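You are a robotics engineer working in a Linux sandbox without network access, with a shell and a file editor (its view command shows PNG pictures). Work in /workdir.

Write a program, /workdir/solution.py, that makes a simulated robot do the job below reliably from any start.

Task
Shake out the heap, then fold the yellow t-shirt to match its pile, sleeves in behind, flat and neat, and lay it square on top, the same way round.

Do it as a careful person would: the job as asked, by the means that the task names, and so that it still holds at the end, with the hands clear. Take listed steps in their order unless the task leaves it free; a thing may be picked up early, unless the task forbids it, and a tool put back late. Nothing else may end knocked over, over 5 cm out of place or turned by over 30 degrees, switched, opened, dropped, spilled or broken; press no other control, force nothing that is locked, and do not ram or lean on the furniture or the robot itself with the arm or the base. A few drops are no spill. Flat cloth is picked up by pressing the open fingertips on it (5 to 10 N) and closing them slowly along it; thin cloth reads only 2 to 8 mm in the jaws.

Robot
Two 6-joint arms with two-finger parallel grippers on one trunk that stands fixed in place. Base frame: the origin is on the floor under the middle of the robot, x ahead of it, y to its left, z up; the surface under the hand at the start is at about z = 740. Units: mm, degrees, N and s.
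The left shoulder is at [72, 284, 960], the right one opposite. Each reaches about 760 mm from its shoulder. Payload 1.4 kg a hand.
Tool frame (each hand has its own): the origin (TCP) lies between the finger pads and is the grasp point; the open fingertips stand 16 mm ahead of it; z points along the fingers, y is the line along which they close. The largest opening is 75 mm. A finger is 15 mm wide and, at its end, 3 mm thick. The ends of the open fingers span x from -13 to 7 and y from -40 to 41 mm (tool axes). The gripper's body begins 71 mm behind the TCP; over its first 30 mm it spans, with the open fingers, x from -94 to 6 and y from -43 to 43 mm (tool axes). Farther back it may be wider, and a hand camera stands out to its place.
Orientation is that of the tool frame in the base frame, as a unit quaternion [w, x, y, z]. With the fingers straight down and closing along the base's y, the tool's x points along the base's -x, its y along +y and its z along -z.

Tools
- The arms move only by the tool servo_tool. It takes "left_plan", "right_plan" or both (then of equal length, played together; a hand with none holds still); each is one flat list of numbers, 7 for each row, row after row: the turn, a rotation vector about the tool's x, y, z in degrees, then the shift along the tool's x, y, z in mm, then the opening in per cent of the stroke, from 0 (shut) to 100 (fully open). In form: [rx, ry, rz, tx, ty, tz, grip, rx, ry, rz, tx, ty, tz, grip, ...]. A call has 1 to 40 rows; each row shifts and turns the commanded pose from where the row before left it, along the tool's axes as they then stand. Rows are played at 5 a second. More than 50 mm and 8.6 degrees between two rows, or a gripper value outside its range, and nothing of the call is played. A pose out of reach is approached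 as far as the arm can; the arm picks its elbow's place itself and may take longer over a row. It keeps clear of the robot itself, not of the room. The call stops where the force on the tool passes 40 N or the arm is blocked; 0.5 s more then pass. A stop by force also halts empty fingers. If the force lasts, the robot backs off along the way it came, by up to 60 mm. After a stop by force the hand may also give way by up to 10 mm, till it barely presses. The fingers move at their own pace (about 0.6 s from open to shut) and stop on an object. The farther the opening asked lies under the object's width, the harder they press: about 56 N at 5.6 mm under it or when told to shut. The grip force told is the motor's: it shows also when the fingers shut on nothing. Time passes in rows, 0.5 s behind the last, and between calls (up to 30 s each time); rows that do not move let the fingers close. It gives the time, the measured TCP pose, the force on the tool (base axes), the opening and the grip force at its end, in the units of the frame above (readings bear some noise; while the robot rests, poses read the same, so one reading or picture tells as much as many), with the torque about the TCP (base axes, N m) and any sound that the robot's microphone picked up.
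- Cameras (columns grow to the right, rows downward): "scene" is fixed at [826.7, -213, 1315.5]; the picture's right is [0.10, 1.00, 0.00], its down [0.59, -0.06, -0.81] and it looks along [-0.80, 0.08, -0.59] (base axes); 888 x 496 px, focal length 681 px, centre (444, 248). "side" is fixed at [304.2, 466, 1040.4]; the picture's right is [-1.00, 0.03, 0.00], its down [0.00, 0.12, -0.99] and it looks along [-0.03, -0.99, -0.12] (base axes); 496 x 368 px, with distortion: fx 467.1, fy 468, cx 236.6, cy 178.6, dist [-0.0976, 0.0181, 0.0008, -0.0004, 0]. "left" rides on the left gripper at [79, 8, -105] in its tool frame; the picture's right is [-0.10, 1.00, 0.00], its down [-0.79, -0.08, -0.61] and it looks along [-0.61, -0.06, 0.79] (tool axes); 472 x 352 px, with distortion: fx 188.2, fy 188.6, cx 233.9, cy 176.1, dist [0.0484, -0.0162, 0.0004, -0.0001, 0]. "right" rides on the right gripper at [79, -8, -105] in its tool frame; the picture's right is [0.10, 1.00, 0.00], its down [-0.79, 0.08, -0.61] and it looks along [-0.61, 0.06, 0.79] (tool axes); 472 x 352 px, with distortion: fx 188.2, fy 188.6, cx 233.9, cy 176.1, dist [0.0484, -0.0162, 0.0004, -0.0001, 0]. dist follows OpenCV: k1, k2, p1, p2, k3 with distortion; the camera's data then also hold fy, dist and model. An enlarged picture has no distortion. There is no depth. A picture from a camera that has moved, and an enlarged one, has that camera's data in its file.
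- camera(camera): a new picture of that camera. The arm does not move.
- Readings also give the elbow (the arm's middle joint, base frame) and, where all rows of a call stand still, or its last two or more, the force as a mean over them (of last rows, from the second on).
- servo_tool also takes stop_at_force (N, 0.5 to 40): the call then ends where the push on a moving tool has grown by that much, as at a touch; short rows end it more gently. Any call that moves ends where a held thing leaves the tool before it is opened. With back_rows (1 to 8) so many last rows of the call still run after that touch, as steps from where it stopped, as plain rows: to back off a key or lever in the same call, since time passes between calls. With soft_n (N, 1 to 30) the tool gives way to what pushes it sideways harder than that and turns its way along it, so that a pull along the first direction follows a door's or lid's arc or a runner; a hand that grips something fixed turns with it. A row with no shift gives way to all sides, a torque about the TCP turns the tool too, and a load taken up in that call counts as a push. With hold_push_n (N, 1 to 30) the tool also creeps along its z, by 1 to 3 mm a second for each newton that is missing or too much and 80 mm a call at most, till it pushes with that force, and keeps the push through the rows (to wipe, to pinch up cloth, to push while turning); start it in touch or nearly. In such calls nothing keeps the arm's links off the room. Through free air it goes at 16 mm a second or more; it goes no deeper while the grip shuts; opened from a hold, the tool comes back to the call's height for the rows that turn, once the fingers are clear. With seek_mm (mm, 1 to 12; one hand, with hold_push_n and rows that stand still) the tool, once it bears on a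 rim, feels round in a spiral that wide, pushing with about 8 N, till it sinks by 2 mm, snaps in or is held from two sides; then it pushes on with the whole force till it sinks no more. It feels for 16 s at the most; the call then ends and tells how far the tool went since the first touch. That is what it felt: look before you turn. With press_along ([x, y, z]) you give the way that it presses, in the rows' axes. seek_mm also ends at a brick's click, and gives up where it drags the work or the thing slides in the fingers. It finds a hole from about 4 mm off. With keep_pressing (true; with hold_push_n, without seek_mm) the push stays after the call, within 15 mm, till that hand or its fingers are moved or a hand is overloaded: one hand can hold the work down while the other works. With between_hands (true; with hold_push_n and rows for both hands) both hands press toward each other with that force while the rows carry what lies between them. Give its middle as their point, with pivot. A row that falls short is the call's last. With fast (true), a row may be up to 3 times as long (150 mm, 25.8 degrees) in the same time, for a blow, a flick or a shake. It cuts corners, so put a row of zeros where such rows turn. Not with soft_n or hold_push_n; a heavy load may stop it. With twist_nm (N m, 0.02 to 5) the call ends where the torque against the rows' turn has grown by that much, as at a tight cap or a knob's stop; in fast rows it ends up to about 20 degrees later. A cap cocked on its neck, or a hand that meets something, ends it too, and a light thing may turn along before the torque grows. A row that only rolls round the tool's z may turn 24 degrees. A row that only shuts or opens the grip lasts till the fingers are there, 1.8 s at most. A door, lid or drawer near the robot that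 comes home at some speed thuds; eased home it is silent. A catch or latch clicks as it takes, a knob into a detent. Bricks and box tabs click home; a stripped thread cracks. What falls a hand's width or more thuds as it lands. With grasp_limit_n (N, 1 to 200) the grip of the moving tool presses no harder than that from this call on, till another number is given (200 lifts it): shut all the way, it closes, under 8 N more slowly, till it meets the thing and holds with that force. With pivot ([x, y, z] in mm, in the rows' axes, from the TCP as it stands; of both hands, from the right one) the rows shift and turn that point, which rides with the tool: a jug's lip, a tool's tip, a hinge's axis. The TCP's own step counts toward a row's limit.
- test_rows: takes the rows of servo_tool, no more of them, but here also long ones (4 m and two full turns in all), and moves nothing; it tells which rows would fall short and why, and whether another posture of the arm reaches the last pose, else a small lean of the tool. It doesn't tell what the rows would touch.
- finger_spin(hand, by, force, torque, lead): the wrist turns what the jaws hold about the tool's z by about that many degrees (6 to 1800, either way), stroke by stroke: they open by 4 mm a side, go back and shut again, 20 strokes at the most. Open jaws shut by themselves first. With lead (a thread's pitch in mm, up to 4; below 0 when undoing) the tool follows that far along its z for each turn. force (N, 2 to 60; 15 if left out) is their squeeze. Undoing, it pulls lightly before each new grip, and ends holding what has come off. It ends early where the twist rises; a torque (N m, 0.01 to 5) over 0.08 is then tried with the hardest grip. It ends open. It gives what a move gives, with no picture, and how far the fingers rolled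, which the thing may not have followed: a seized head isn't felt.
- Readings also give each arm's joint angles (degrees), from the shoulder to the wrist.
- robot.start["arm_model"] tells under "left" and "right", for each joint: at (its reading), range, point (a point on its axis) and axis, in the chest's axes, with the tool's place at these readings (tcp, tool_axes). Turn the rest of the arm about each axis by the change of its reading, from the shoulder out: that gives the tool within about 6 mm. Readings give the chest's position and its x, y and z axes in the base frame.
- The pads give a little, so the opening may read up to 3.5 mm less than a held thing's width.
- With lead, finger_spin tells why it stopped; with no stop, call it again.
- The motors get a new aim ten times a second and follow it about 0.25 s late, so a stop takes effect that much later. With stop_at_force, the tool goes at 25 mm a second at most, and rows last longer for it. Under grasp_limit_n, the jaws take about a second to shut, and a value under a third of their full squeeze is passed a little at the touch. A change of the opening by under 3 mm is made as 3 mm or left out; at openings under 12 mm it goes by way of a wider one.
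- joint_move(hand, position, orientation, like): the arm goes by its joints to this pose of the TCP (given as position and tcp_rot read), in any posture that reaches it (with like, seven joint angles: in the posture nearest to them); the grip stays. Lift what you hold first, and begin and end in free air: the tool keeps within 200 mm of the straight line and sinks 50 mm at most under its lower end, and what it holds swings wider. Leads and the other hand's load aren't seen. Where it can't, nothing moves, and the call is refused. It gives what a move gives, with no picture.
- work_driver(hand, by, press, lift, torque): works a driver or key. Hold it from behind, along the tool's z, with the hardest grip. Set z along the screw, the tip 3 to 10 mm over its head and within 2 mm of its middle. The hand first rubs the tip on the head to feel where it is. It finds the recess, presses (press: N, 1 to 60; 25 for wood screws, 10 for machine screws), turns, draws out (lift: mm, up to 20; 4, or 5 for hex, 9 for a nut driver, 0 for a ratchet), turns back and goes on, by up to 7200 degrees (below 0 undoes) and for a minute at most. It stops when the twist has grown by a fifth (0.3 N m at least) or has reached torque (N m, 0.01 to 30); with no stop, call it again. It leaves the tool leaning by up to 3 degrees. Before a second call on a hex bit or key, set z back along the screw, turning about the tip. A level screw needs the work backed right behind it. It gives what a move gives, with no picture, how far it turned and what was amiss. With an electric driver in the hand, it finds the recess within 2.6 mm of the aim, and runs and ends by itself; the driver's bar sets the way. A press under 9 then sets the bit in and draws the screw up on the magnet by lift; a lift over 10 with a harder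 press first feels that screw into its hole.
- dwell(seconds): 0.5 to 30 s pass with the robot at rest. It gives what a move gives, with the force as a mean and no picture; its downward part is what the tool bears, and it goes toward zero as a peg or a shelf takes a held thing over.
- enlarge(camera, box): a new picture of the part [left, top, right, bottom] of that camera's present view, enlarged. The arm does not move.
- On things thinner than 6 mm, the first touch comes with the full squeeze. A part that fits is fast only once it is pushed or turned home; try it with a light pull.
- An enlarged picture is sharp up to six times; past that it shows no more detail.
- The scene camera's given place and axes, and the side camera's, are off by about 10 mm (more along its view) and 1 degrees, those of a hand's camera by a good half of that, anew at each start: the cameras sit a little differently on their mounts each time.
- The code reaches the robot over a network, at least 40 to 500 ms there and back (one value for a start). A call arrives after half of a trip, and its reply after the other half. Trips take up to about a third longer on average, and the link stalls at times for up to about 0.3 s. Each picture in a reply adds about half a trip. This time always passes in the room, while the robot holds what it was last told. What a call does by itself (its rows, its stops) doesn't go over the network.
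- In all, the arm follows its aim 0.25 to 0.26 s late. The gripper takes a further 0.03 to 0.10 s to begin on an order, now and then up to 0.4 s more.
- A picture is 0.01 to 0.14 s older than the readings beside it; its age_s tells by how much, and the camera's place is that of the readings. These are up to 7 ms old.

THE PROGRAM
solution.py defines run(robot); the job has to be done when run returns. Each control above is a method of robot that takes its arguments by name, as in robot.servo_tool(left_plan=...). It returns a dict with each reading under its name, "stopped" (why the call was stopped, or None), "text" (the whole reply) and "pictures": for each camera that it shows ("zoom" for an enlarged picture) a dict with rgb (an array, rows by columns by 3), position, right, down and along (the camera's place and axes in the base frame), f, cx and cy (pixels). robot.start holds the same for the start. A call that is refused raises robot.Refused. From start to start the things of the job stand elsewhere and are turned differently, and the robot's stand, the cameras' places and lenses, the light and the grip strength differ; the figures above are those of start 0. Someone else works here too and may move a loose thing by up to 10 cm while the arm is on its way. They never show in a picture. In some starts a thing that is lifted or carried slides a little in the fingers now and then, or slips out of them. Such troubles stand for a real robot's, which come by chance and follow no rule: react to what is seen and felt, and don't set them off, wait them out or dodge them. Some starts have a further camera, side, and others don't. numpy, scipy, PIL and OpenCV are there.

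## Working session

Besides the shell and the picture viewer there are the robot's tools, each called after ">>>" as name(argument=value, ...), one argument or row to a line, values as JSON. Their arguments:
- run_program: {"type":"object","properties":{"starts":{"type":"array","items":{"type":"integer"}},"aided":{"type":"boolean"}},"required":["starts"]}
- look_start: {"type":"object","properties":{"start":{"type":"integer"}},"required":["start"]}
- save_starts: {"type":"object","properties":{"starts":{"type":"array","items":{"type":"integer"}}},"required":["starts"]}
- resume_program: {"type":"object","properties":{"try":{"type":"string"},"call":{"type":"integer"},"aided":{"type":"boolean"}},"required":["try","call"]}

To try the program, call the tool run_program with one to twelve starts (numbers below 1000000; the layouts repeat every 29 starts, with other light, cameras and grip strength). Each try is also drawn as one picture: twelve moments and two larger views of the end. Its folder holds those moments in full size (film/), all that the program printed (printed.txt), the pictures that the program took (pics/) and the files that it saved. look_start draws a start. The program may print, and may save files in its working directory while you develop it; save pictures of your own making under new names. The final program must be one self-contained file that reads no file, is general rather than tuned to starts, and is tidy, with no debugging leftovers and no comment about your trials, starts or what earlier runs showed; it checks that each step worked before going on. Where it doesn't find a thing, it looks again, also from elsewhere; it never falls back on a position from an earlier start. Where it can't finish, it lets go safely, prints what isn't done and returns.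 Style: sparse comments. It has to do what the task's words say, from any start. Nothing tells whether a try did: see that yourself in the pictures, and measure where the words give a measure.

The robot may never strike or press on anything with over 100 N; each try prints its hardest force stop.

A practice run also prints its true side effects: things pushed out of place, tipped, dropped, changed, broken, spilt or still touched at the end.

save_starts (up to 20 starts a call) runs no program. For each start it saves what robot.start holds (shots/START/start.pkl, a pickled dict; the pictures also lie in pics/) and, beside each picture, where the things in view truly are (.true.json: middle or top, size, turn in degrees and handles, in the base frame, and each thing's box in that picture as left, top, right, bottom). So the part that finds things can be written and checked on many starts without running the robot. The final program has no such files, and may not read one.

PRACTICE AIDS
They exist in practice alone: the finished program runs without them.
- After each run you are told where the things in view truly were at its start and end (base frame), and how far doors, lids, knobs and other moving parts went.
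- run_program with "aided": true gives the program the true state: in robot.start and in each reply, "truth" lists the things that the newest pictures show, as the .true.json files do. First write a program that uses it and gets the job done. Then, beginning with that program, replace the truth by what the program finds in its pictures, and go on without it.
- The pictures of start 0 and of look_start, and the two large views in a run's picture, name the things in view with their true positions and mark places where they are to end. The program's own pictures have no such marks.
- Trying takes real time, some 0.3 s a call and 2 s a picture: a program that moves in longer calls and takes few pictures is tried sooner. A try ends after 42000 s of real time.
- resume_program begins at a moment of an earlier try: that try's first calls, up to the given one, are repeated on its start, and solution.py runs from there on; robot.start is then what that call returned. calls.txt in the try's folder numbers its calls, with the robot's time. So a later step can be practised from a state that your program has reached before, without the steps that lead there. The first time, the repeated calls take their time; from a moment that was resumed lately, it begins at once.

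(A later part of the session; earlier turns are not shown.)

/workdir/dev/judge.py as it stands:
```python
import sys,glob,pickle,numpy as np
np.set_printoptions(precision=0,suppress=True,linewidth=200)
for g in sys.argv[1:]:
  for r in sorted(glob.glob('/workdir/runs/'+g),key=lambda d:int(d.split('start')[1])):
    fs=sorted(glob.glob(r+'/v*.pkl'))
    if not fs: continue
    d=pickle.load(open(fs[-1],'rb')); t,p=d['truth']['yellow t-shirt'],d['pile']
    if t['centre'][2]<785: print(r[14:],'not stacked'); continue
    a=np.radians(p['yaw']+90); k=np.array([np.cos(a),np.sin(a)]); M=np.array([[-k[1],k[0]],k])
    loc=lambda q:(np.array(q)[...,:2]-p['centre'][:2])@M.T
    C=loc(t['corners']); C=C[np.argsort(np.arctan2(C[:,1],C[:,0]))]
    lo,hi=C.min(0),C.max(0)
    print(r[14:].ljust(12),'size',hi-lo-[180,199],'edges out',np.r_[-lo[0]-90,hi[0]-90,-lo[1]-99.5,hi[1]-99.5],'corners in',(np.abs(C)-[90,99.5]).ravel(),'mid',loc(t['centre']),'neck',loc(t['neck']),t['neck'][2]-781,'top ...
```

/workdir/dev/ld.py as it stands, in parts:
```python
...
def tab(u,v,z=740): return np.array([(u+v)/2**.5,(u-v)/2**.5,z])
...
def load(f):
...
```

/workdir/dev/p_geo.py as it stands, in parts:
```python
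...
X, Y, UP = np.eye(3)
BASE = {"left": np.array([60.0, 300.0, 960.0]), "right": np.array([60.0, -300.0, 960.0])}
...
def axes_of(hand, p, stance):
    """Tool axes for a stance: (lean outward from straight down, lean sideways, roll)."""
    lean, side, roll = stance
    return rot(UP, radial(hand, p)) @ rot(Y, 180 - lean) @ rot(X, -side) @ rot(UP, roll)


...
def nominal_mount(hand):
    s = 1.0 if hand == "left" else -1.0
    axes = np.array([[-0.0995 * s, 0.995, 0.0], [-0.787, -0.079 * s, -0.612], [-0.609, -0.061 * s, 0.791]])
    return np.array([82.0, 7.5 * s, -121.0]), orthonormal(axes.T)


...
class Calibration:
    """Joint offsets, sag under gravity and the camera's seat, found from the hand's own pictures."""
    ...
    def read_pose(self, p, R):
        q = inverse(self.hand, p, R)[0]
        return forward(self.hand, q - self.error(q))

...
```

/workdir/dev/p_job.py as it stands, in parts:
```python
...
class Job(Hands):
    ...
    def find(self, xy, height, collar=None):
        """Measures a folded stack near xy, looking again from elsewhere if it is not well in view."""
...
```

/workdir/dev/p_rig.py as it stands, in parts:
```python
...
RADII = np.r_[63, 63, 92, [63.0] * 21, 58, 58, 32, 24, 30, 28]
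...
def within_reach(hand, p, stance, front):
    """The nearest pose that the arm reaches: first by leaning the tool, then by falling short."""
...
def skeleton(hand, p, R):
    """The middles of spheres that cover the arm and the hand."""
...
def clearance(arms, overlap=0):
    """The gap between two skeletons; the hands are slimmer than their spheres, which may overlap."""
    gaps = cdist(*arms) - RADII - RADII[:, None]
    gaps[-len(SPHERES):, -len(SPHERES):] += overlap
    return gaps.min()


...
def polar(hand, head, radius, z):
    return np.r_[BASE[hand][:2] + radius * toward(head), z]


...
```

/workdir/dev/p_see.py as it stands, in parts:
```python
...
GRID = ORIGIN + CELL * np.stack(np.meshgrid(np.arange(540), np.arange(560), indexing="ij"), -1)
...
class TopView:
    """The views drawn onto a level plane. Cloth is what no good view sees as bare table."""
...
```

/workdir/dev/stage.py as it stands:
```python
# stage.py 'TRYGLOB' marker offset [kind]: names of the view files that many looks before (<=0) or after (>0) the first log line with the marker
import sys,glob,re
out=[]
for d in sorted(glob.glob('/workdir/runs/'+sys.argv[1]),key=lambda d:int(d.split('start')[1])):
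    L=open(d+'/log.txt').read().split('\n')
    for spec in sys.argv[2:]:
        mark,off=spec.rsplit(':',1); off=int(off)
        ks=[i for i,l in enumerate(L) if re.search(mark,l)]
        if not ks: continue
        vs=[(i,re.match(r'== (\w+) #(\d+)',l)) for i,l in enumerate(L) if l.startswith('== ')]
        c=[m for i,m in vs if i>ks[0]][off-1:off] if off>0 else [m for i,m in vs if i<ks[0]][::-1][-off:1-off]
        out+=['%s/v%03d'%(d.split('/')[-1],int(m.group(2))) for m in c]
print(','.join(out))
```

View /workdir/runs/076_start47/film.png

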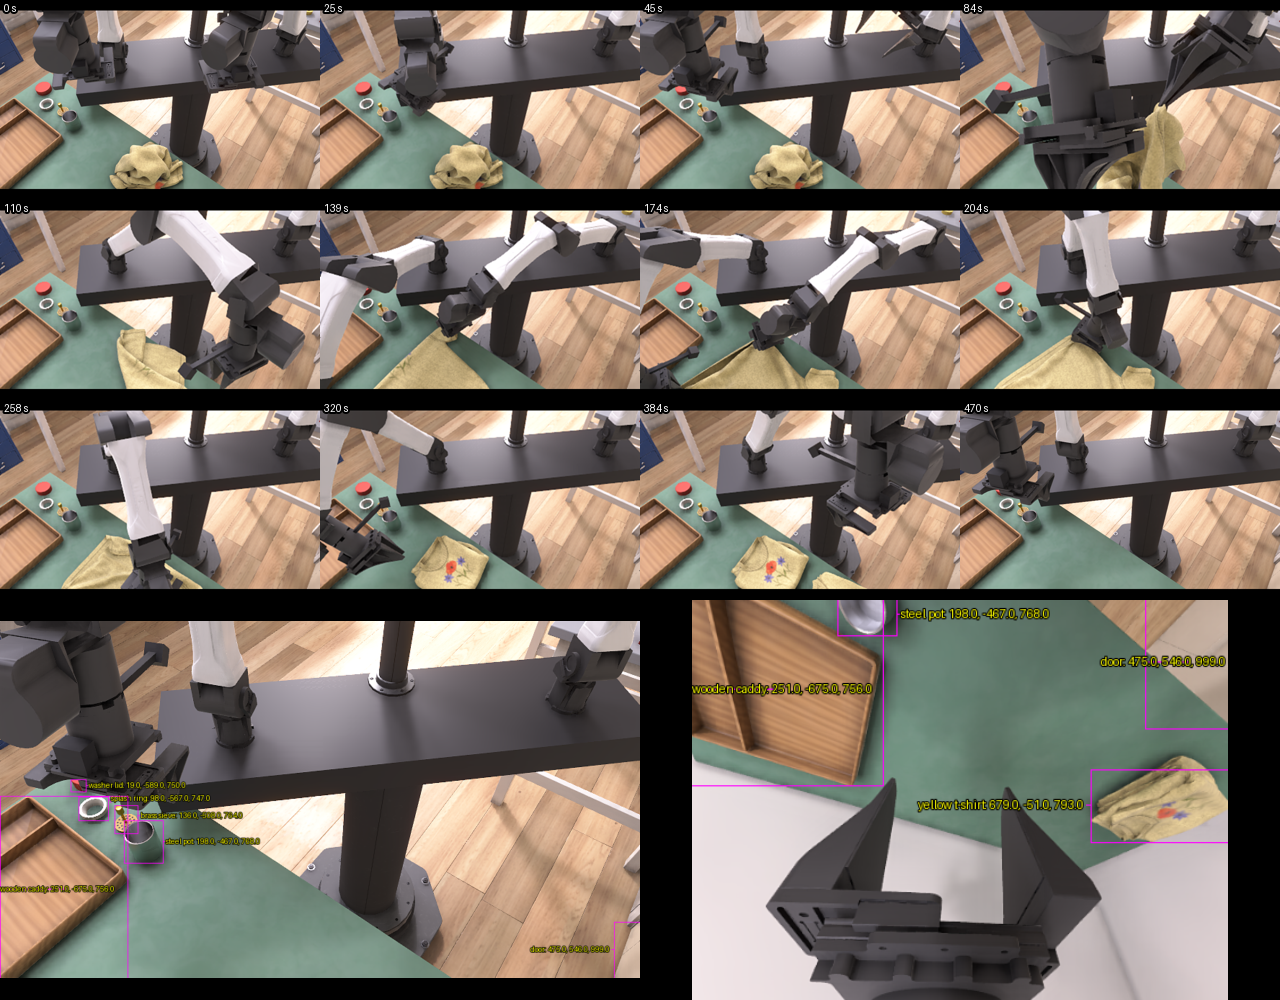

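```bash
cd /workdir/runs; grep -B18 "^    held at \[" 076_start46/log.txt | head -12| cut -c1-140; echo; sed -n 1,400p 076_start36/log.txt | grep -E "fit|!!|FAILED|pressed|lane|hung" | cut -c1-175 | head -70; echo; grep -h "side " 076_start{33,43,47,49,55}/log.txt | cut -c1-100; grep -h drag 076*/log.txt
```

```text
== find #235 t=306 real 1129 top 777.0 open 0.3 (314, 462, 167) (322, 470, 169)
    box [ 69. 468.] theta 176 [193. 185.] fill 0.93
    aim left [ 2. -0.] 0.98 [0. 1. 9.]
    aim right [ 6. -2.] 0.89 [ 1. -2.  3.]
pressed  #239 t=312.4 l uv [145. 390. 746.] err [-2. 11. 22.] F [ 1. -2.  7.] open 38.4 st [ 21.  -2. -18.]
pressed  #239 t=312.4 r uv [139. 529. 750.] err [-1. -0. 19.] F [-1. -2.  5.] open 22.1 st [-13.  11.  52.]
closed   #240 t=313.9 l uv [124. 399. 748.] err [-3. 19. 27.] F [0. 2. 8.] open 6.4 st [ 21.  -2. -18.]
closed   #240 t=313.9 r uv [139. 530. 748.] err [ 8.  2. 20.] F [1. 2. 6.] open 0.0 st [-13.  11.  52.]
pinched  #241 t=314.7 l uv [126. 392. 761.] err [-2.  1.  4.] F [-0. -2. -0.] open 6.2 st [ 21.  -2. -18.]
pinched  #241 t=314.7 r uv [132. 526. 754.] err [-0. -3. -4.] F [ 1. -0.  0.] open 0.0 st [-13.  11.  52.]
    aim right [ 4. -0.] 0.85 [ 3. -1.  6.]
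pressed  #244 t=318.1 r uv [132. 528. 750.] err [ 1.  3. 19.] F [-2. -0.  4.] open 22.1 st [-13.  13.  51.]

    fit 15.97 88.57 20.0 0.22 False [ 33. 425.] [97. 23.] 17.59
pressed  #57 t=85.4 l uv [184. 399. 750.] err [-4. 15. 29.] F [0. 1. 8.] open 26.1 st [20. -0. -0.]
pressed  #57 t=85.4 r uv [ 54. 530. 745.] err [ 3.  4. 17.] F [-1. -1.  9.] open 26.1 st [ 0. -0. -6.]
hung     #65 t=96.5 l uv [ 232.  347. 1168.] err [ 0.  6. -2.] F [ 0.  3. -0.] open 2.0 st [ 51.  -0. -30.]
hung     #65 t=96.5 r uv [ 236.  758. 1168.] err [ 2. -8. -2.] F [-2. -4. -2.] open 2.6 st [ 70.  -0. -53.]
    lane [ 53. 530.] 347.0 425.0
   !! call 103 left hand out of reach, approached as far as the arm can: row 3 (row 3: the arm would meet the robot's body; short by 4.0 mm and 0.0 degrees)
   !! call 105 left hand out of reach, approached as far as the arm can: row 1 (row 1: the arm would meet the robot's body; short by 10.0 mm and 1.0 degrees)
   !! call 107 left hand out of reach, approached as far as the arm can: row 1 (row 1: the arm would meet the robot's body; short by 44.0 mm and 6.0 degrees)
    FAILED a pose was out of reach
   !! call 109 left hand out of reach, approached as far as the arm can: row 1 (row 1: the arm would meet the robot's body; short by 43.0 mm and 0.0 degrees)
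    fit 9.33 0.0 4.16 0.65 True [-98. 624.] [ 88. -48.] 11.9
pressed  #123 t=146.6 l uv [176. 358. 751.] err [-1. 13. 26.] F [ 0. -6.  8.] open 26.1 st [ 45.  20. -26.]
pressed  #123 t=146.6 r uv [292. 558. 748.] err [ 8.  4. 22.] F [-1. -2.  9.] open 34.0 st [ 17. -21.  36.]
hung     #128 t=154.4 l uv [ 231.  424. 1165.] err [-1.  6. -5.] F [0. 3. 2.] open 2.0 st [63. -0.  1.]
hung     #128 t=154.4 r uv [ 236.  678. 1171.] err [  3. -12.   1.] F [-2. -4. -2.] open 2.6 st [60.  0. 54.]
    lane [-77. 546.] 455.0 255.35
    fit 8.25 178.03 9.54 0.86 True [267. 636.] [-96. -27.] 10.2
pressed  #145 t=182.3 l uv [227. 479. 754.] err [-3. 23. 35.] F [-1.  2.  6.] open 25.7 st [ 34.  15. -22.]
pressed  #145 t=182.3 r uv [147. 791. 752.] err [10. 15. 28.] F [-1. -0.  6.] open 40.6 st [ 32.  24. -28.]
hung     #153 t=193.4 l uv [ 234.  359. 1164.] err [ 2.  8. -6.] F [1. 3. 1.] open 2.0 st [ 52.  -0. -30.]
hung     #153 t=193.4 r uv [ 241.  749. 1163.] err [ 7. -8. -7.] F [-2. -3. -1.] open 3.0 st [ 70.  -0. -43.]
    lane [-37. 530.] 387.0 391.32
   !! call 164 left hand out of reach, approached as far as the arm can: row 3 (row 3: the arm would meet the robot's body; short by 15.0 mm and 1.0 degrees)
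   !! call 166 left hand out of reach, approached as far as the arm can: row 1 (row 1: the arm would meet the robot's body; short by 22.0 mm and 5.0 degrees)
    FAILED a pose was out of reach
    fit 7.35 188.81 1.66 0.72 True [-174.  498.] [99. 16.] 10.46
pressed  #182 t=230.6 l uv [214. 453. 752.] err [-2. 21. 32.] F [-0.  0.  6.] open 26.1 st [32.  3. -5.]
pressed  #182 t=230.6 r uv [178. 691. 748.] err [ 4. 11. 23.] F [3. 0. 6.] open 38.3 st [  10.  -21. -108.]
hung     #188 t=239.4 l uv [ 232.  416. 1164.] err [-0. 12. -6.] F [ 0.  1. -2.] open 2.0 st [ 61.  -0. -15.]
hung     #188 t=239.4 r uv [ 238.  691. 1161.] err [  4. -13.  -9.] F [-1. -4. -2.] open 2.6 st [  54.   -0. -108.]
    lane [-77. 546.] 455.0 277.39
    fit 7.71 189.09 11.85 0.87 True [249. 628.] [-96. -27.] 9.31
pressed  #205 t=268.2 l uv [215. 445. 751.] err [-2. 20. 31.] F [-1.  2.  6.] open 25.7 st [28. -0. -0.]
pressed  #205 t=268.2 r uv [138. 794. 752.] err [ 9. 18. 32.] F [0. 1. 7.] open 26.1 st [ 28.  19. -34.]
hung     #210 t=275.8 l uv [ 233.  350. 1166.] err [ 1.  8. -4.] F [1. 5. 1.] open 3.3 st [ 52.  -0. -10.]
hung     #210 t=275.8 r uv [ 239.  756. 1170.] err [  5. -10.  -1.] F [-0. -2. -0.] open 2.0 st [ 72.  -0. -43.]
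    lane [ -7. 530.] 387.0 408.49
pressed  #242 t=314.9 l uv [294. 458. 751.] err [-0. 24. 31.] F [-1.  2.  6.] open 25.7 st [32. -0. -0.]
pressed  #242 t=314.9 r uv [-29. 417. 747.] err [ 3.  2. 10.] F [-1.  0.  8.] open 26.4 st [-8.  9. 47.]
hung     #247 t=323.6 l uv [ 236.  358. 1165.] err [ 4.  9. -4.] F [-0.  5.  1.] open 2.3 st [ 52.  -0. -30.]
hung     #247 t=323.6 r uv [ 239.  750. 1164.] err [ 5. -9. -6.] F [-2. -4. -1.] open 3.6 st [ 70.  -0. -53.]
    lane [-37. 530.] 387.0 394.53
    fit 7.36 197.22 2.04 0.75 False [-152.  558.] [100.  -4.] 9.52
pressed  #270 t=353.9 l uv [212. 442. 751.] err [-4. 19. 31.] F [-0. -0.  8.] open 25.7 st [ 27.   8. -16.]
pressed  #270 t=353.9 r uv [237. 687. 751.] err [11. 13. 27.] F [1. 1. 7.] open 36.3 st [ 25. -30.  47.]
hung     #276 t=362.9 l uv [ 233.  413. 1168.] err [ 1.  9. -2.] F [ 0.  1. -2.] open 2.0 st [ 61.  -0. -13.]
hung     #276 t=362.9 r uv [ 240.  686. 1169.] err [  7. -18.  -1.] F [-2. -6. -2.] open 2.0 st [61.  0. 55.]
    lane [-77. 546.] 455.0 274.32
    fit 7.21 174.38 9.69 0.87 False [265. 561.] [-99. -13.] 9.4
pressed  #293 t=391.1 l uv [194. 422. 753.] err [-5. 18. 33.] F [0. 1. 8.] open 25.7 st [ 23.   7. -16.]
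pressed  #293 t=391.1 r uv [181. 715. 751.] err [11. 11. 26.] F [2. 0. 7.] open 27.1 st [ 21. -26.  45.]
pressed  #298 t=397.9 r uv [184. 721. 751.] err [11. 11. 27.] F [ 2. -1.  8.] open 27.1 st [ 20. -24.  45.]
hung     #308 t=411.5 l uv [ 232.  344. 1176.] err [0. 3. 6.] F [-0. -0. -2.] open 1.7 st [ 51.  -0. -18.]
hung     #308 t=411.5 r uv [ 240.  760. 1160.] err [  7.  -7. -10.] F [-1. -3. -3.] open 1.7 st [72.  0. 47.]
    lane [ 53. 530.] 347.0 425.0
   !! call 345 left hand out of reach, approached as far as the arm can: row 2 (row 2: the arm would meet the robot's body; short by 3.0 mm and 0.0 degrees)
   !! call 347 left hand out of reach, approached as far as the arm can: row 1 (row 1: the arm would meet the robot's body; short by 19.0 mm and 3.0 degrees)
   !! call 349 left hand out of reach, approached as far as the arm can: row 1 (row 1: the arm would meet the robot's body; short by 30.0 mm and 7.0 degrees)
    FAILED a pose was out of reach
    fit 7.78 195.88 1.75 0.76 False [-56. 544.] [100.  -9.] 10.72
pressed  #365 t=459.1 l uv [304. 422. 750.] err [-2. 25. 30.] F [-0.  0.  7.] open 26.1 st [ 34.   5. -11.]
pressed  #365 t=459.1 r uv [336. 645. 751.] err [12. 11. 27.] F [ 0. -0.  4.] open 36.3 st [ 37. -34.  32.]
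hung     #370 t=467.2 l uv [ 234.  424. 1166.] err [ 2.  7. -4.] F [0. 4. 1.] open 2.6 st [ 63.  -0. -14.]
hung     #370 t=467.2 r uv [ 240.  680. 1160.] err [  7. -11. -10.] F [ 1. -1.  0.] open 2.6 st [63.  0. 39.]
    lane [-77. 546.] 455.0 258.13
    fit 4.59 190.68 4.93 0.93 False [256. 595.] [-98. -20.] 6.73
pressed  #387 t=495.4 r uv [-54. 402. 746.] err [2. 1. 9.] F [ 3. -1.  7.] open 38.0 st [ -5. -25. -59.]
pressed  #401 t=514.9 r uv [187. 385. 744.] err [ 4.  0. 14.] F [0. 0. 6.] open 34.0 st [-0. -8.  2.]
pressed  #414 t=534.9 r uv [123. 547. 746.] err [ 4.  5. 16.] F [-0.  1.  5.] open 74.6 st [ 0. -0. 55.]

    side -1.0 1617 429 3.17 [206. 164. 152. 151.] [269. 583.] [-99. -17.]
    side -1.0 1541 335 -12.38 [203. 159. 150. 148.] [271. 595.] [-99. -16.]
    side -1.0 1049 0 -12.47 [193. 152. 105.  83.] [265. 594.] [-99. -17.]
    side -1.0 0 0 -9632.74 [84. 92. 91. 81.] [265. 592.] [-99. -16.]
    side 1.0 2193 546 -223.91 [209. 203. 146. 145.] [305. 461.] [-100.    5.]
    side 1.0 2102 0 -230.04 [208. 202. 122. 101.] [305. 461.] [-100.    5.]
    side 1.0 0 0 -9632.74 [59. 64. 71. 82.] [305. 461.] [-100.    5.]
    side -1.0 713 423 -12.09 [170. 144. 142. 144.] [274. 561.] [-99. -13.]
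    side -1.0 602 0 -15.12 [169. 143. 107.  77.] [272. 554.] [-99. -12.]
    side -1.0 0 0 -9637.7 [83. 85. 86. 75.] [271. 557.] [-99. -12.]
    side 1.0 2039 598 -218.84 [213. 195. 145. 147.] [313. 451.] [-100.    5.]
    side 1.0 1997 0 -228.93 [213. 194. 126.  95.] [313. 451.] [-100.    5.]
    side 1.0 0 0 -9637.7 [67. 76. 84. 84.] [313. 451.] [-100.    5.]
    side -1.0 1843 478 12.99 [207. 190. 142. 143.] [275. 584.] [-98. -19.]
    side -1.0 2040 477 -2.59 [211. 199. 143. 145.] [276. 603.] [-98. -18.]
    side -1.0 1922 0 0.21 [203. 200. 113.  79.] [270. 601.] [-98. -19.]
    side -1.0 1980 0 -2.62 [212. 196. 117.  88.] [269. 602.] [-99. -16.]
    side -1.0 0 0 -9638.35 [78. 78. 83. 82.] [272. 596.] [-99. -16.]
    side 1.0 2197 586 -216.79 [210. 203. 145. 150.] [302. 444.] [-100.    7.]
    side 1.0 2138 0 -220.22 [211. 203. 123.  92.] [302. 444.] [-100.    7.]
    side 1.0 0 0 -9638.35 [73. 82. 84. 87.] [302. 444.] [-100.    7.]
    side -1.0 1109 436 -8.6 [180. 154. 150. 150.] [281. 600.] [-98. -21.]
    side -1.0 679 0 -33.18 [174. 138. 103.  84.] [278. 590.] [-98. -19.]
    side -1.0 0 0 -9629.66 [85. 93. 95. 87.] [278. 595.] [-98. -21.]
    side 1.0 2216 559 -222.2 [213. 205. 145. 147.] [306. 456.] [-100.    8.]
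    side 1.0 2207 0 -225.56 [211. 203. 128. 106.] [306. 456.] [-100.    8.]
    side 1.0 0 0 -9629.66 [56. 62. 69. 72.] [306. 456.] [-100.    8.]
    side -1.0 1836 270 16.09 [208. 185. 144. 145.] [283. 631.] [-99. -17.]
    side -1.0 2136 482 -7.93 [214. 202. 146. 147.] [288. 658.] [-99. -15.]
    side -1.0 1950 0 -10.63 [194. 206. 110.  85.] [287. 661.] [-99. -17.]
    side -1.0 0 0 -9589.2 [79. 86. 85. 80.] [285. 655.] [-99. -16.]
    side 1.0 2211 560 -219.79 [207. 204. 145. 145.] [312. 491.] [-100.    9.]
    side 1.0 2125 0 -223.63 [208. 201. 126. 105.] [312. 491.] [-100.    9.]
    side 1.0 0 0 -9589.2 [73. 83. 90. 94.] [312. 491.] [-100.    9.]
    drag [ 0. 29.] 0
    drag [  13. -115.] 10.6
    drag [-0. 21.] 0
    drag [ 41. -99.] 9.23
    drag [ 0. 56.] 0
    drag [ 0. 22.] 0
    drag [  46. -128.] 13.18
    drag [ 56. -85.] 10.43
    drag [-0. 42.] 0
    drag [  18. -141.] 10.4
    drag [  30. -112.] 8.99
    drag [ 40. -77.] 7.5
    drag [-0. 45.] 0
    drag [  37. -115.] 10.08
    drag [-0. 31.] 0
    drag [-0. 18.] 0
    drag [  34. -109.] 8.83
    drag [ 29. -91.] 12.06
    drag [ 0. 34.] 0
    drag [  30. -121.] 10.07
    drag [-1. 53.] 0
    drag [  38. -127.] 10.73
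```

```bash
cd /workdir/runs; grep -E "^laid|lane" 076_start36/log.txt | grep -v " r uv" | cut -c1-140; sed -n '100,113p' 076_start36/calls.txt | tr '\n' ';'; echo; grep -h -A1 lane 076_start{40,43,47,55}/log.txt | grep -v "^--" | cut -c1-120; cd ../dev; python3 - <<'E'
import pickle,zlib,glob,numpy as np
np.set_printoptions(precision=1,suppress=True,linewidth=200)
for d in sorted(glob.glob('../runs/076*')):
    c=pickle.loads(zlib.decompress(open(sorted(glob.glob(d+'/c0*.pkl'))[0],'rb').read()))
    print(d[-2:],c['cal']['left']['x'][:6],c['cal']['right']['x'][:6],round(c['rig']['edge']))
E
```

```text
    lane [ 53. 530.] 347.0 425.0
laid     #101 t=116.2 l uv [ 66. 330. 756.] err [ 4. 12. 10.] F [1. 1. 1.] open 2.0 st [ 30.  -7. -30.]
    lane [-77. 546.] 455.0 255.35
laid     #132 t=163.5 l uv [-43. 434. 764.] err [ 4. 13. 18.] F [ 1. -1.  0.] open 2.0 st [ 46. -25. -10.]
    lane [-37. 530.] 387.0 391.32
laid     #163 t=203.9 l uv [-27. 345. 759.] err [ 1. 11. 13.] F [ 1. -3.  2.] open 2.0 st [ 30. -23. -30.]
    lane [-77. 546.] 455.0 277.39
laid     #192 t=249.0 l uv [-40. 427. 766.] err [ 5. 16. 20.] F [ 1. -2.  1.] open 2.3 st [ 43. -25. -26.]
    lane [ -7. 530.] 387.0 408.49
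laid     #226 t=288.5 l uv [  5. 339. 759.] err [ 3. 13. 13.] F [ 1. -0.  2.] open 2.6 st [ 30. -18. -30.]
    lane [-37. 530.] 387.0 394.53
laid     #257 t=334.3 l uv [-24. 344. 755.] err [ 4. 11.  9.] F [ 1.  0. -1.] open 2.3 st [ 30. -23. -30.]
    lane [-77. 546.] 455.0 274.32
laid     #280 t=372.2 l uv [-39. 428. 765.] err [ 5. 15. 19.] F [ 1. -2.  1.] open 2.0 st [ 45. -25. -24.]
    lane [ 53. 530.] 347.0 425.0
laid     #344 t=431.4 l uv [ 67. 326. 754.] err [4. 8. 8.] F [ 1. -1.  0.] open 1.7 st [ 30.  -7. -30.]
    lane [-77. 546.] 455.0 258.13
laid     #374 t=476.8 l uv [-43. 436. 766.] err [ 3. 15. 20.] F [ 1. -1.  0.] open 2.6 st [ 46. -25. -25.]
laid     #513 t=694.6 l uv [364. 392. 808.] err [-4.  4.  9.] F [ 1. -0. -0.] open 7.3 st [46. -0. -3.]
100 112.4 s servo_tool;101 116.2 s servo_tool;102 118.1 s servo_tool;103 119.6 s servo_tool;104 120.6 s joint_move;105 121.6 s servo_tool;106 122.7 s joint_move;107 123.7 s servo_tool;108 125.6 s servo_tool;109 126.7 s servo_tool;110 127.8 s joint_move;111 130.3 s servo_tool;112 132.4 s servo_tool;113 133.7 s servo_tool;
    lane [-58. 522.] 387.0 408.21
laid     #69 t=101.7 l uv [-43. 327. 750.] err [3. 8. 3.] F [ 0. -2.  2.] open 1.5 st [ 30. -25. -30.]
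    lane [-58. 522.] 387.0 425.0
laid     #94 t=144.4 l uv [-41. 321. 751.] err [ 5. 11.  4.] F [-0.  0. -0.] open 1.5 st [ 21. -25. -30.]
    lane [-83. 532.] 455.0 289.91
laid     #117 t=181.1 l uv [-43. 400. 757.] err [ 5.  9. 10.] F [ 1. -2.  1.] open 2.3 st [ 39. -25. -22.]
    lane [-67. 529.] 387.0 400.13
laid     #74 t=105.2 l uv [-55. 338. 755.] err [3. 9. 8.] F [ 2. -2.  1.] open 2.6 st [ 30. -25. -30.]
    lane [-67. 529.] 387.0 400.21
laid     #104 t=152.5 l uv [-54. 341. 757.] err [ 3. 13. 10.] F [ 1. -3.  0.] open 1.6 st [ 30. -25. -30.]
    lane [-77. 539.] 455.0 268.72
laid     #127 t=186.7 l uv [-46. 420. 762.] err [-1. 12. 16.] F [-1.  0.  0.] open 2.6 st [ 44. -25. -21.]
    lane [-57. 527.] 387.0 410.28
laid     #69 t=97.5 l uv [-43. 333. 754.] err [ 3. 11.  8.] F [ 1. -2.  0.] open 2.4 st [ 30. -25. -30.]
    lane [-72. 527.] 387.0 398.6
laid     #95 t=139.3 l uv [-57. 345. 756.] err [ 4. 17. 10.] F [ 1. -2.  1.] open 2.0 st [ 30. -25. -30.]
    lane [-82. 537.] 444.52 274.51
laid     #118 t=173.5 l uv [-44. 420. 762.] err [ 4. 15. 16.] F [-1.  2.  0.] open 2.2 st [ 43. -25. -22.]
    lane [-32. 531.] 387.0 411.01
laid     #73 t=90.6 l uv [-21. 335. 753.] err [ 4. 10.  7.] F [ 1. -1. -0.] open 1.6 st [ 30. -23. -30.]
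    lane [-32. 531.] 387.0 405.13
laid     #103 t=131.9 l uv [-21. 342. 757.] err [ 4. 15. 12.] F [0. 2. 0.] open 2.2 st [ 30. -23. -30.]
    lane [-72. 588.] 415.0 269.26
laid     #126 t=164.7 l uv [-37. 465. 763.] err [ 4.  8. 18.] F [0. 1. 1.] open 3.2 st [ 57. -25. -20.]
30 [-0.1  0.   0.4 -1.2 -0.4  2. ] [-0.   0.  -0.1  0.3  0.4  1.2] 353
33 [-0.6  0.   0.2  0.4  1.5  0.4] [ 0.   0.  -0.2  1.1 -0.5 -1.9] 353
34 [ 0.7  0.   0.3  1.1 -0.9  0.6] [-0.   0.  -0.1  1.6  1.   4.6] 447
36 [ 1.   0.   0.3  0.6 -1.   4.6] [-0.   0.  -0.5  0.2 -0.1  1.4] 355
40 [-2.2  0.  -0.1 -2.8  0.9  1.1] [-0.   0.   0.6  4.4  0.5 -0. ] 342
41 [-0.6  0.   0.6  0.6  0.8 -1.7] [-0.   0.   0.5  3.9  1.2  4.5] 340
43 [-0.3  0.  -0.2 -1.7 -1.1 -1.7] [-0.   0.   0.3  2.   3.  -2.9] 348
46 [ 0.1  0.   0.6  1.2 -0.8 -0.2] [-0.   0.   0.1  2.5  0.2  0.9] 348
47 [-0.5  0.   0.2  1.1 -0.7  0.3] [-0.   0.   0.5  3.6 -0.6 -0.6] 348
49 [ 0.5  0.   0.3 -0.2 -0.3  1.2] [ 0.   0.  -0.2 -0.2  0.8 -2.1] 356
55 [ 0.7  0.   0.7  1.7 -2.   5.7] [-0.   0.   0.1  1.8  1.2  0.1] 397
57 [-1.3  0.   0.5  0.4  1.9 -1.1] [-0.   0.   0.3  3.5 -1.2 -0.2] 346
```

```bash
cd /workdir/dev; cat > t_wedge.py <<'E'
from ld import *
d=load(sorted(glob.glob('/workdir/runs/076_start46/v*find.pkl'))[3]); v0=d['views'][0]
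def view(p):
    v=copy.copy(v0); R=axes_of('right',p,(0,0,0)); p,st=within_reach('right',p,(0,0,0),None); R=axes_of('right',p,st)
    place,axes=nominal_mount('right'); v.p,v.R=p+R@place,R@axes; return v
for dist,h in ((290,22),(330,22),(420,22),(520,40),(520,72),(620,40),(700,40),(700,72),(790,40),(790,72)):
    xy=polar('right',0,dist,0)[:2]; near=np.linalg.norm(GRID-xy,axis=-1)<150; out=[]
    for sp in (85,65,55,45,35):
        radius=np.interp(dist,[270,460,790],[190,370,540])
        vs=[view(polar('right',s*np.degrees(sp/dist),radius,1000)) for s in (-1,1)]
        hid=(TopView(vs,.2*h).quality==0)|(TopView(vs,.8*h).quality==0)
        out.append((int((hid&near).sum()),int(np.linalg.norm(GRID[hid]-xy,axis=1).min())))
    print(dist,h,out)
E
python3 t_wedge.py
```

```text
290 22 [(540, 70), (0, 188), (0, 190), (0, 190), (0, 190)]
330 22 [(377, 68), (0, 190), (0, 192), (0, 192), (0, 192)]
420 22 [(112, 86), (0, 184), (0, 184), (0, 184), (0, 184)]
520 40 [(0, 188), (0, 190), (0, 190), (0, 190), (0, 190)]
520 72 [(28, 70), (0, 190), (0, 192), (0, 192), (0, 190)]
620 40 [(0, 212), (0, 214), (0, 214), (0, 214), (0, 212)]
700 40 [(0, 220), (0, 222), (0, 220), (0, 220), (0, 220)]
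700 72 [(0, 222), (0, 224), (0, 222), (0, 222), (0, 222)]
790 40 [(0, 226), (0, 224), (0, 224), (0, 224), (0, 223)]
790 72 [(0, 228), (0, 228), (0, 228), (0, 227), (0, 226)]
```

```bash
cd /workdir/dev; python3 judge.py '067_*' | cut -c1-200; grep -E "side|held at|drag|^== shirt" ../runs/076_start40/log.txt | cut -c1-110 | tail -24; python3 tp.py $(python3 stage.py '076_start40' '^halved:-7' '^halved:-6' '^halved:-5' '^halved:-4' '^halved:-3' '^halved:-2' '^halved:-1' '^halved:0') 4 10 260 1.4
```

```text
067_start29  size [ 2. -8.] edges out [ 6. -4. -4. -4.] corners in [ -1.  -4.  -4. -10.  -4.  -4.   6. -40.] mid [  1. -10.] neck [-5. 76.] 7.0 top 38.0 0.3
067_start31  size [-13. -11.] edges out [-5. -8. -6. -5.] corners in [ -5.  -6.  -8.  -7. -22.  -5. -29. -12.] mid [ -1. -14.] neck [ 1. 80.] 19.0 top 44.0 0.27
067_start32  size [-1. -2.] edges out [-2.  1. -7.  5.] corners in [ -2. -19.   1.  -7.  -2.  -9. -34.   5.] mid [ 2. -9.] neck [-9. 82.] 7.0 top 37.0 0.3
067_start35  size [ 20. -29.] edges out [  1.  18.  -8. -21.] corners in [  1.  -8.  -0. -15.  18. -32. -10. -21.] mid [  7. -13.] neck [29. 75.] 18.0 top 34.0 0.3
067_start37  size [ -6. -10.] edges out [-21.  15. -10.  -0.] corners in [-21. -10.  15. -12.  11.  -5. -47.  -0.] mid [ 22. -10.] neck [23. 78.] 6.0 top 37.0 0.29
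067_start38  size [9. 0.] edges out [-7. 16. -7.  7.] corners in [ -7. -27.   4.  -7.  16. -12. -58.   7.] mid [12. -7.] neck [ 4. 94.] 11.0 top 48.0 0.3
067_start39  size [ -4. -17.] edges out [-11.   7.  -4. -13.] corners in [-11. -17.  -0.  -4.   7. -13. -35. -23.] mid [ 12. -14.] neck [26. 82.] 4.0 top 36.0 0.28
067_start42  size [-11.  -4.] edges out [-8. -3. -8.  4.] corners in [ -8.  -9.  -7.  -8.  -3.   4. -17.  -1.] mid [ -0. -13.] neck [-9. 65.] 11.0 top 36.0 0.3
067_start44  size [  4. -14.] edges out [ 18. -14.  -5. -10.] corners in [ -7.  -5. -14. -20. -41. -10.  18. -45.] mid [-13. -12.] neck [-28.  86.] 4.0 top 41.0 0.26
067_start45  size [  6. -18.] edges out [-10.  16.  -6. -13.] corners in [-12.  -6.   5.  -8.  16. -13. -10. -45.] mid [11. -9.] neck [-2. 86.] 8.0 top 36.0 0.29
067_start48  size [ 12. -26.] edges out [ -9.  21. -11. -15.] corners in [ -9. -28. -27. -11.  21. -15. -14. -16.] mid [4. 2.] neck [ 4. 90.] 8.0 top 36.0 0.27
067_start50  size [-9.  4.] edges out [-2. -7. -6.  9.] corners in [-24.  -6.  -7. -27. -13.   9.  -2. -37.] mid [ 4. -1.] neck [-16.  80.] 8.0 top 38.0 0.27
    side -1.0 2141 500 23.68 [225. 193. 147. 145.] [287. 573.] [-99. -11.]
    drag [-0. 42.] 0
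== shirt #138 t=208 real 1063 top 759.0 open 0.97
    side -1.0 2107 498 -7.43 [222. 194. 148. 147.] [290. 602.] [-100.   -9.]
    held at 121.52 367.57
== shirt #153 t=228 real 1124 top 761.0 open 0.9
    side -1.0 1875 0 -4.67 [210. 194. 113.  86.] [283. 598.] [-99. -11.]
    held at 203.58 114.86
== shirt #167 t=248 real 1196 top 768.0 open 0.77
    side -1.0 0 0 -9643.67 [86. 91. 93. 87.] [286. 628.] [-98. -19.]
    drag [  18. -141.] 10.4
== shirt #179 t=265 real 1250 top 767.0 open 0.75
    side 1.0 2156 552 -219.33 [216. 203. 147. 146.] [300. 448.] [-100.    5.]
    held at 122.16 367.27
== shirt #193 t=284 real 1302 top 767.0 open 0.7
    side 1.0 2231 0 -227.83 [220. 203. 131. 102.] [300. 448.] [-100.    5.]
    held at 202.89 104.98
== shirt #207 t=304 real 1372 top 776.0 open 0.52
    side 1.0 0 65 -219.33 [ 68.  67. 118. 123.] [300. 448.] [-100.    5.]
    held at 91.44 328.03
== shirt #221 t=323 real 1436 top 778.0 open 0.47
    side 1.0 0 0 -9643.67 [66. 62. 77. 55.] [300. 448.] [-100.    5.]
== shirt #237 t=349 real 1533 top 806.0 open 0.28
    held at [-69. -66.] [ 61. -52.]
```

View /workdir/v/a.jpg

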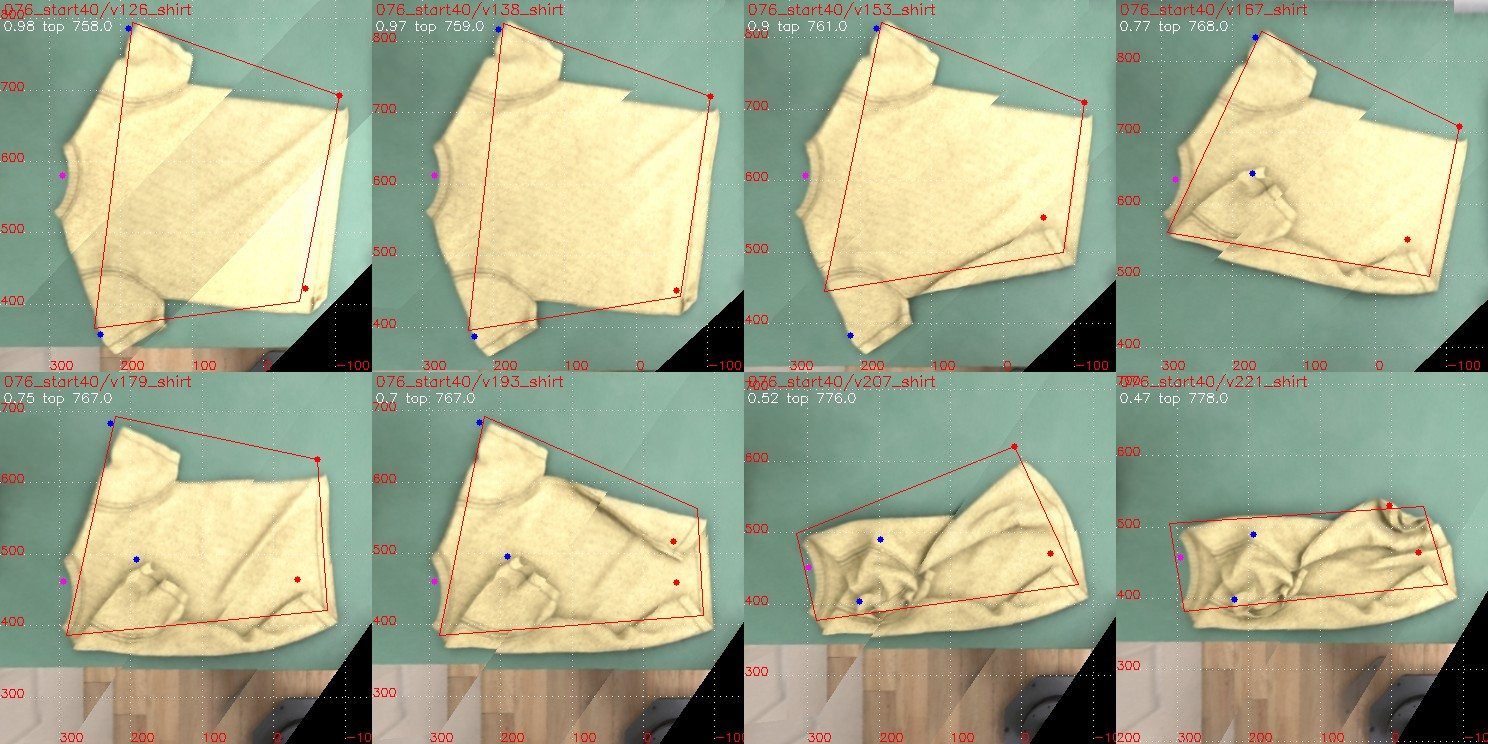

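```bash
cd /workdir/dev; cat > t_x.py <<'E'
from ld import *
import zlib
for s,L,Ls,R_,Rs in ((33,(263,387,755),(24,3,-6),(279,486,759),(5,24,91)),(41,(258,381,755),(24,1,-3),(270,498,758),(3,20,86)),(49,(255,390,755),(28,4,-7),(278,480,759),(5,24,92))):
    c=pickle.loads(zlib.decompress(open(sorted(glob.glob('../runs/076_start%d/c0*.pkl'%s))[0],'rb').read()))
    cal={h:Calibration(h) for h in BASE}
    for h in cal: cal[h].x=c['cal'][h]['x']
    for duck in (0,10,20):
      out=[]
      for dz in (0,17,33,50,62,90):
        pl,pr=tab(*L),tab(*R_)+dz*UP
        a=[skeleton('left',*cal['left'].read_pose(pl,axes_of('left',pl,np.add(Ls,(duck,0,0))))),skeleton('right',*cal['right'].read_pose(pr,axes_of('right',pr,Rs)))]
        g=cdist(*a)-RADII-RADII[:,None]; i,j=np.unravel_index(g.argmin(),g.shape)
        out.append((dz,int(clearance(a)),int(i),int(j)))
      print(s,duck,out)
E
python3 t_x.py
```

```text
33 0 [(0, 1, 25, 28), (17, 8, 25, 28), (33, 16, 24, 28), (50, 22, 24, 28), (62, 25, 23, 28), (90, 27, 25, 27)]
33 10 [(0, 20, 25, 28), (17, 26, 25, 28), (33, 34, 25, 28), (50, 44, 25, 28), (62, 50, 25, 27), (90, 46, 25, 27)]
33 20 [(0, 39, 25, 28), (17, 46, 25, 28), (33, 53, 25, 28), (50, 62, 25, 28), (62, 67, 25, 27), (90, 64, 25, 27)]
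41 0 [(0, 3, 25, 28), (17, 8, 25, 28), (33, 15, 25, 28), (50, 22, 24, 28), (62, 27, 24, 28), (90, 35, 23, 28)]
41 10 [(0, 22, 25, 28), (17, 26, 25, 28), (33, 33, 25, 28), (50, 42, 25, 28), (62, 49, 25, 28), (90, 65, 24, 28)]
41 20 [(0, 41, 25, 28), (17, 46, 25, 28), (33, 52, 25, 28), (50, 60, 25, 28), (62, 67, 25, 28), (90, 85, 25, 28)]
49 0 [(0, 5, 25, 28), (17, 12, 25, 28), (33, 20, 25, 28), (50, 27, 24, 28), (62, 31, 25, 26), (90, 28, 25, 27)]
49 10 [(0, 23, 25, 28), (17, 29, 25, 28), (33, 37, 25, 28), (50, 47, 25, 28), (62, 50, 25, 26), (90, 46, 25, 27)]
49 20 [(0, 42, 25, 28), (17, 48, 25, 28), (33, 55, 25, 28), (50, 65, 25, 28), (62, 66, 25, 27), (90, 64, 25, 27)]
```

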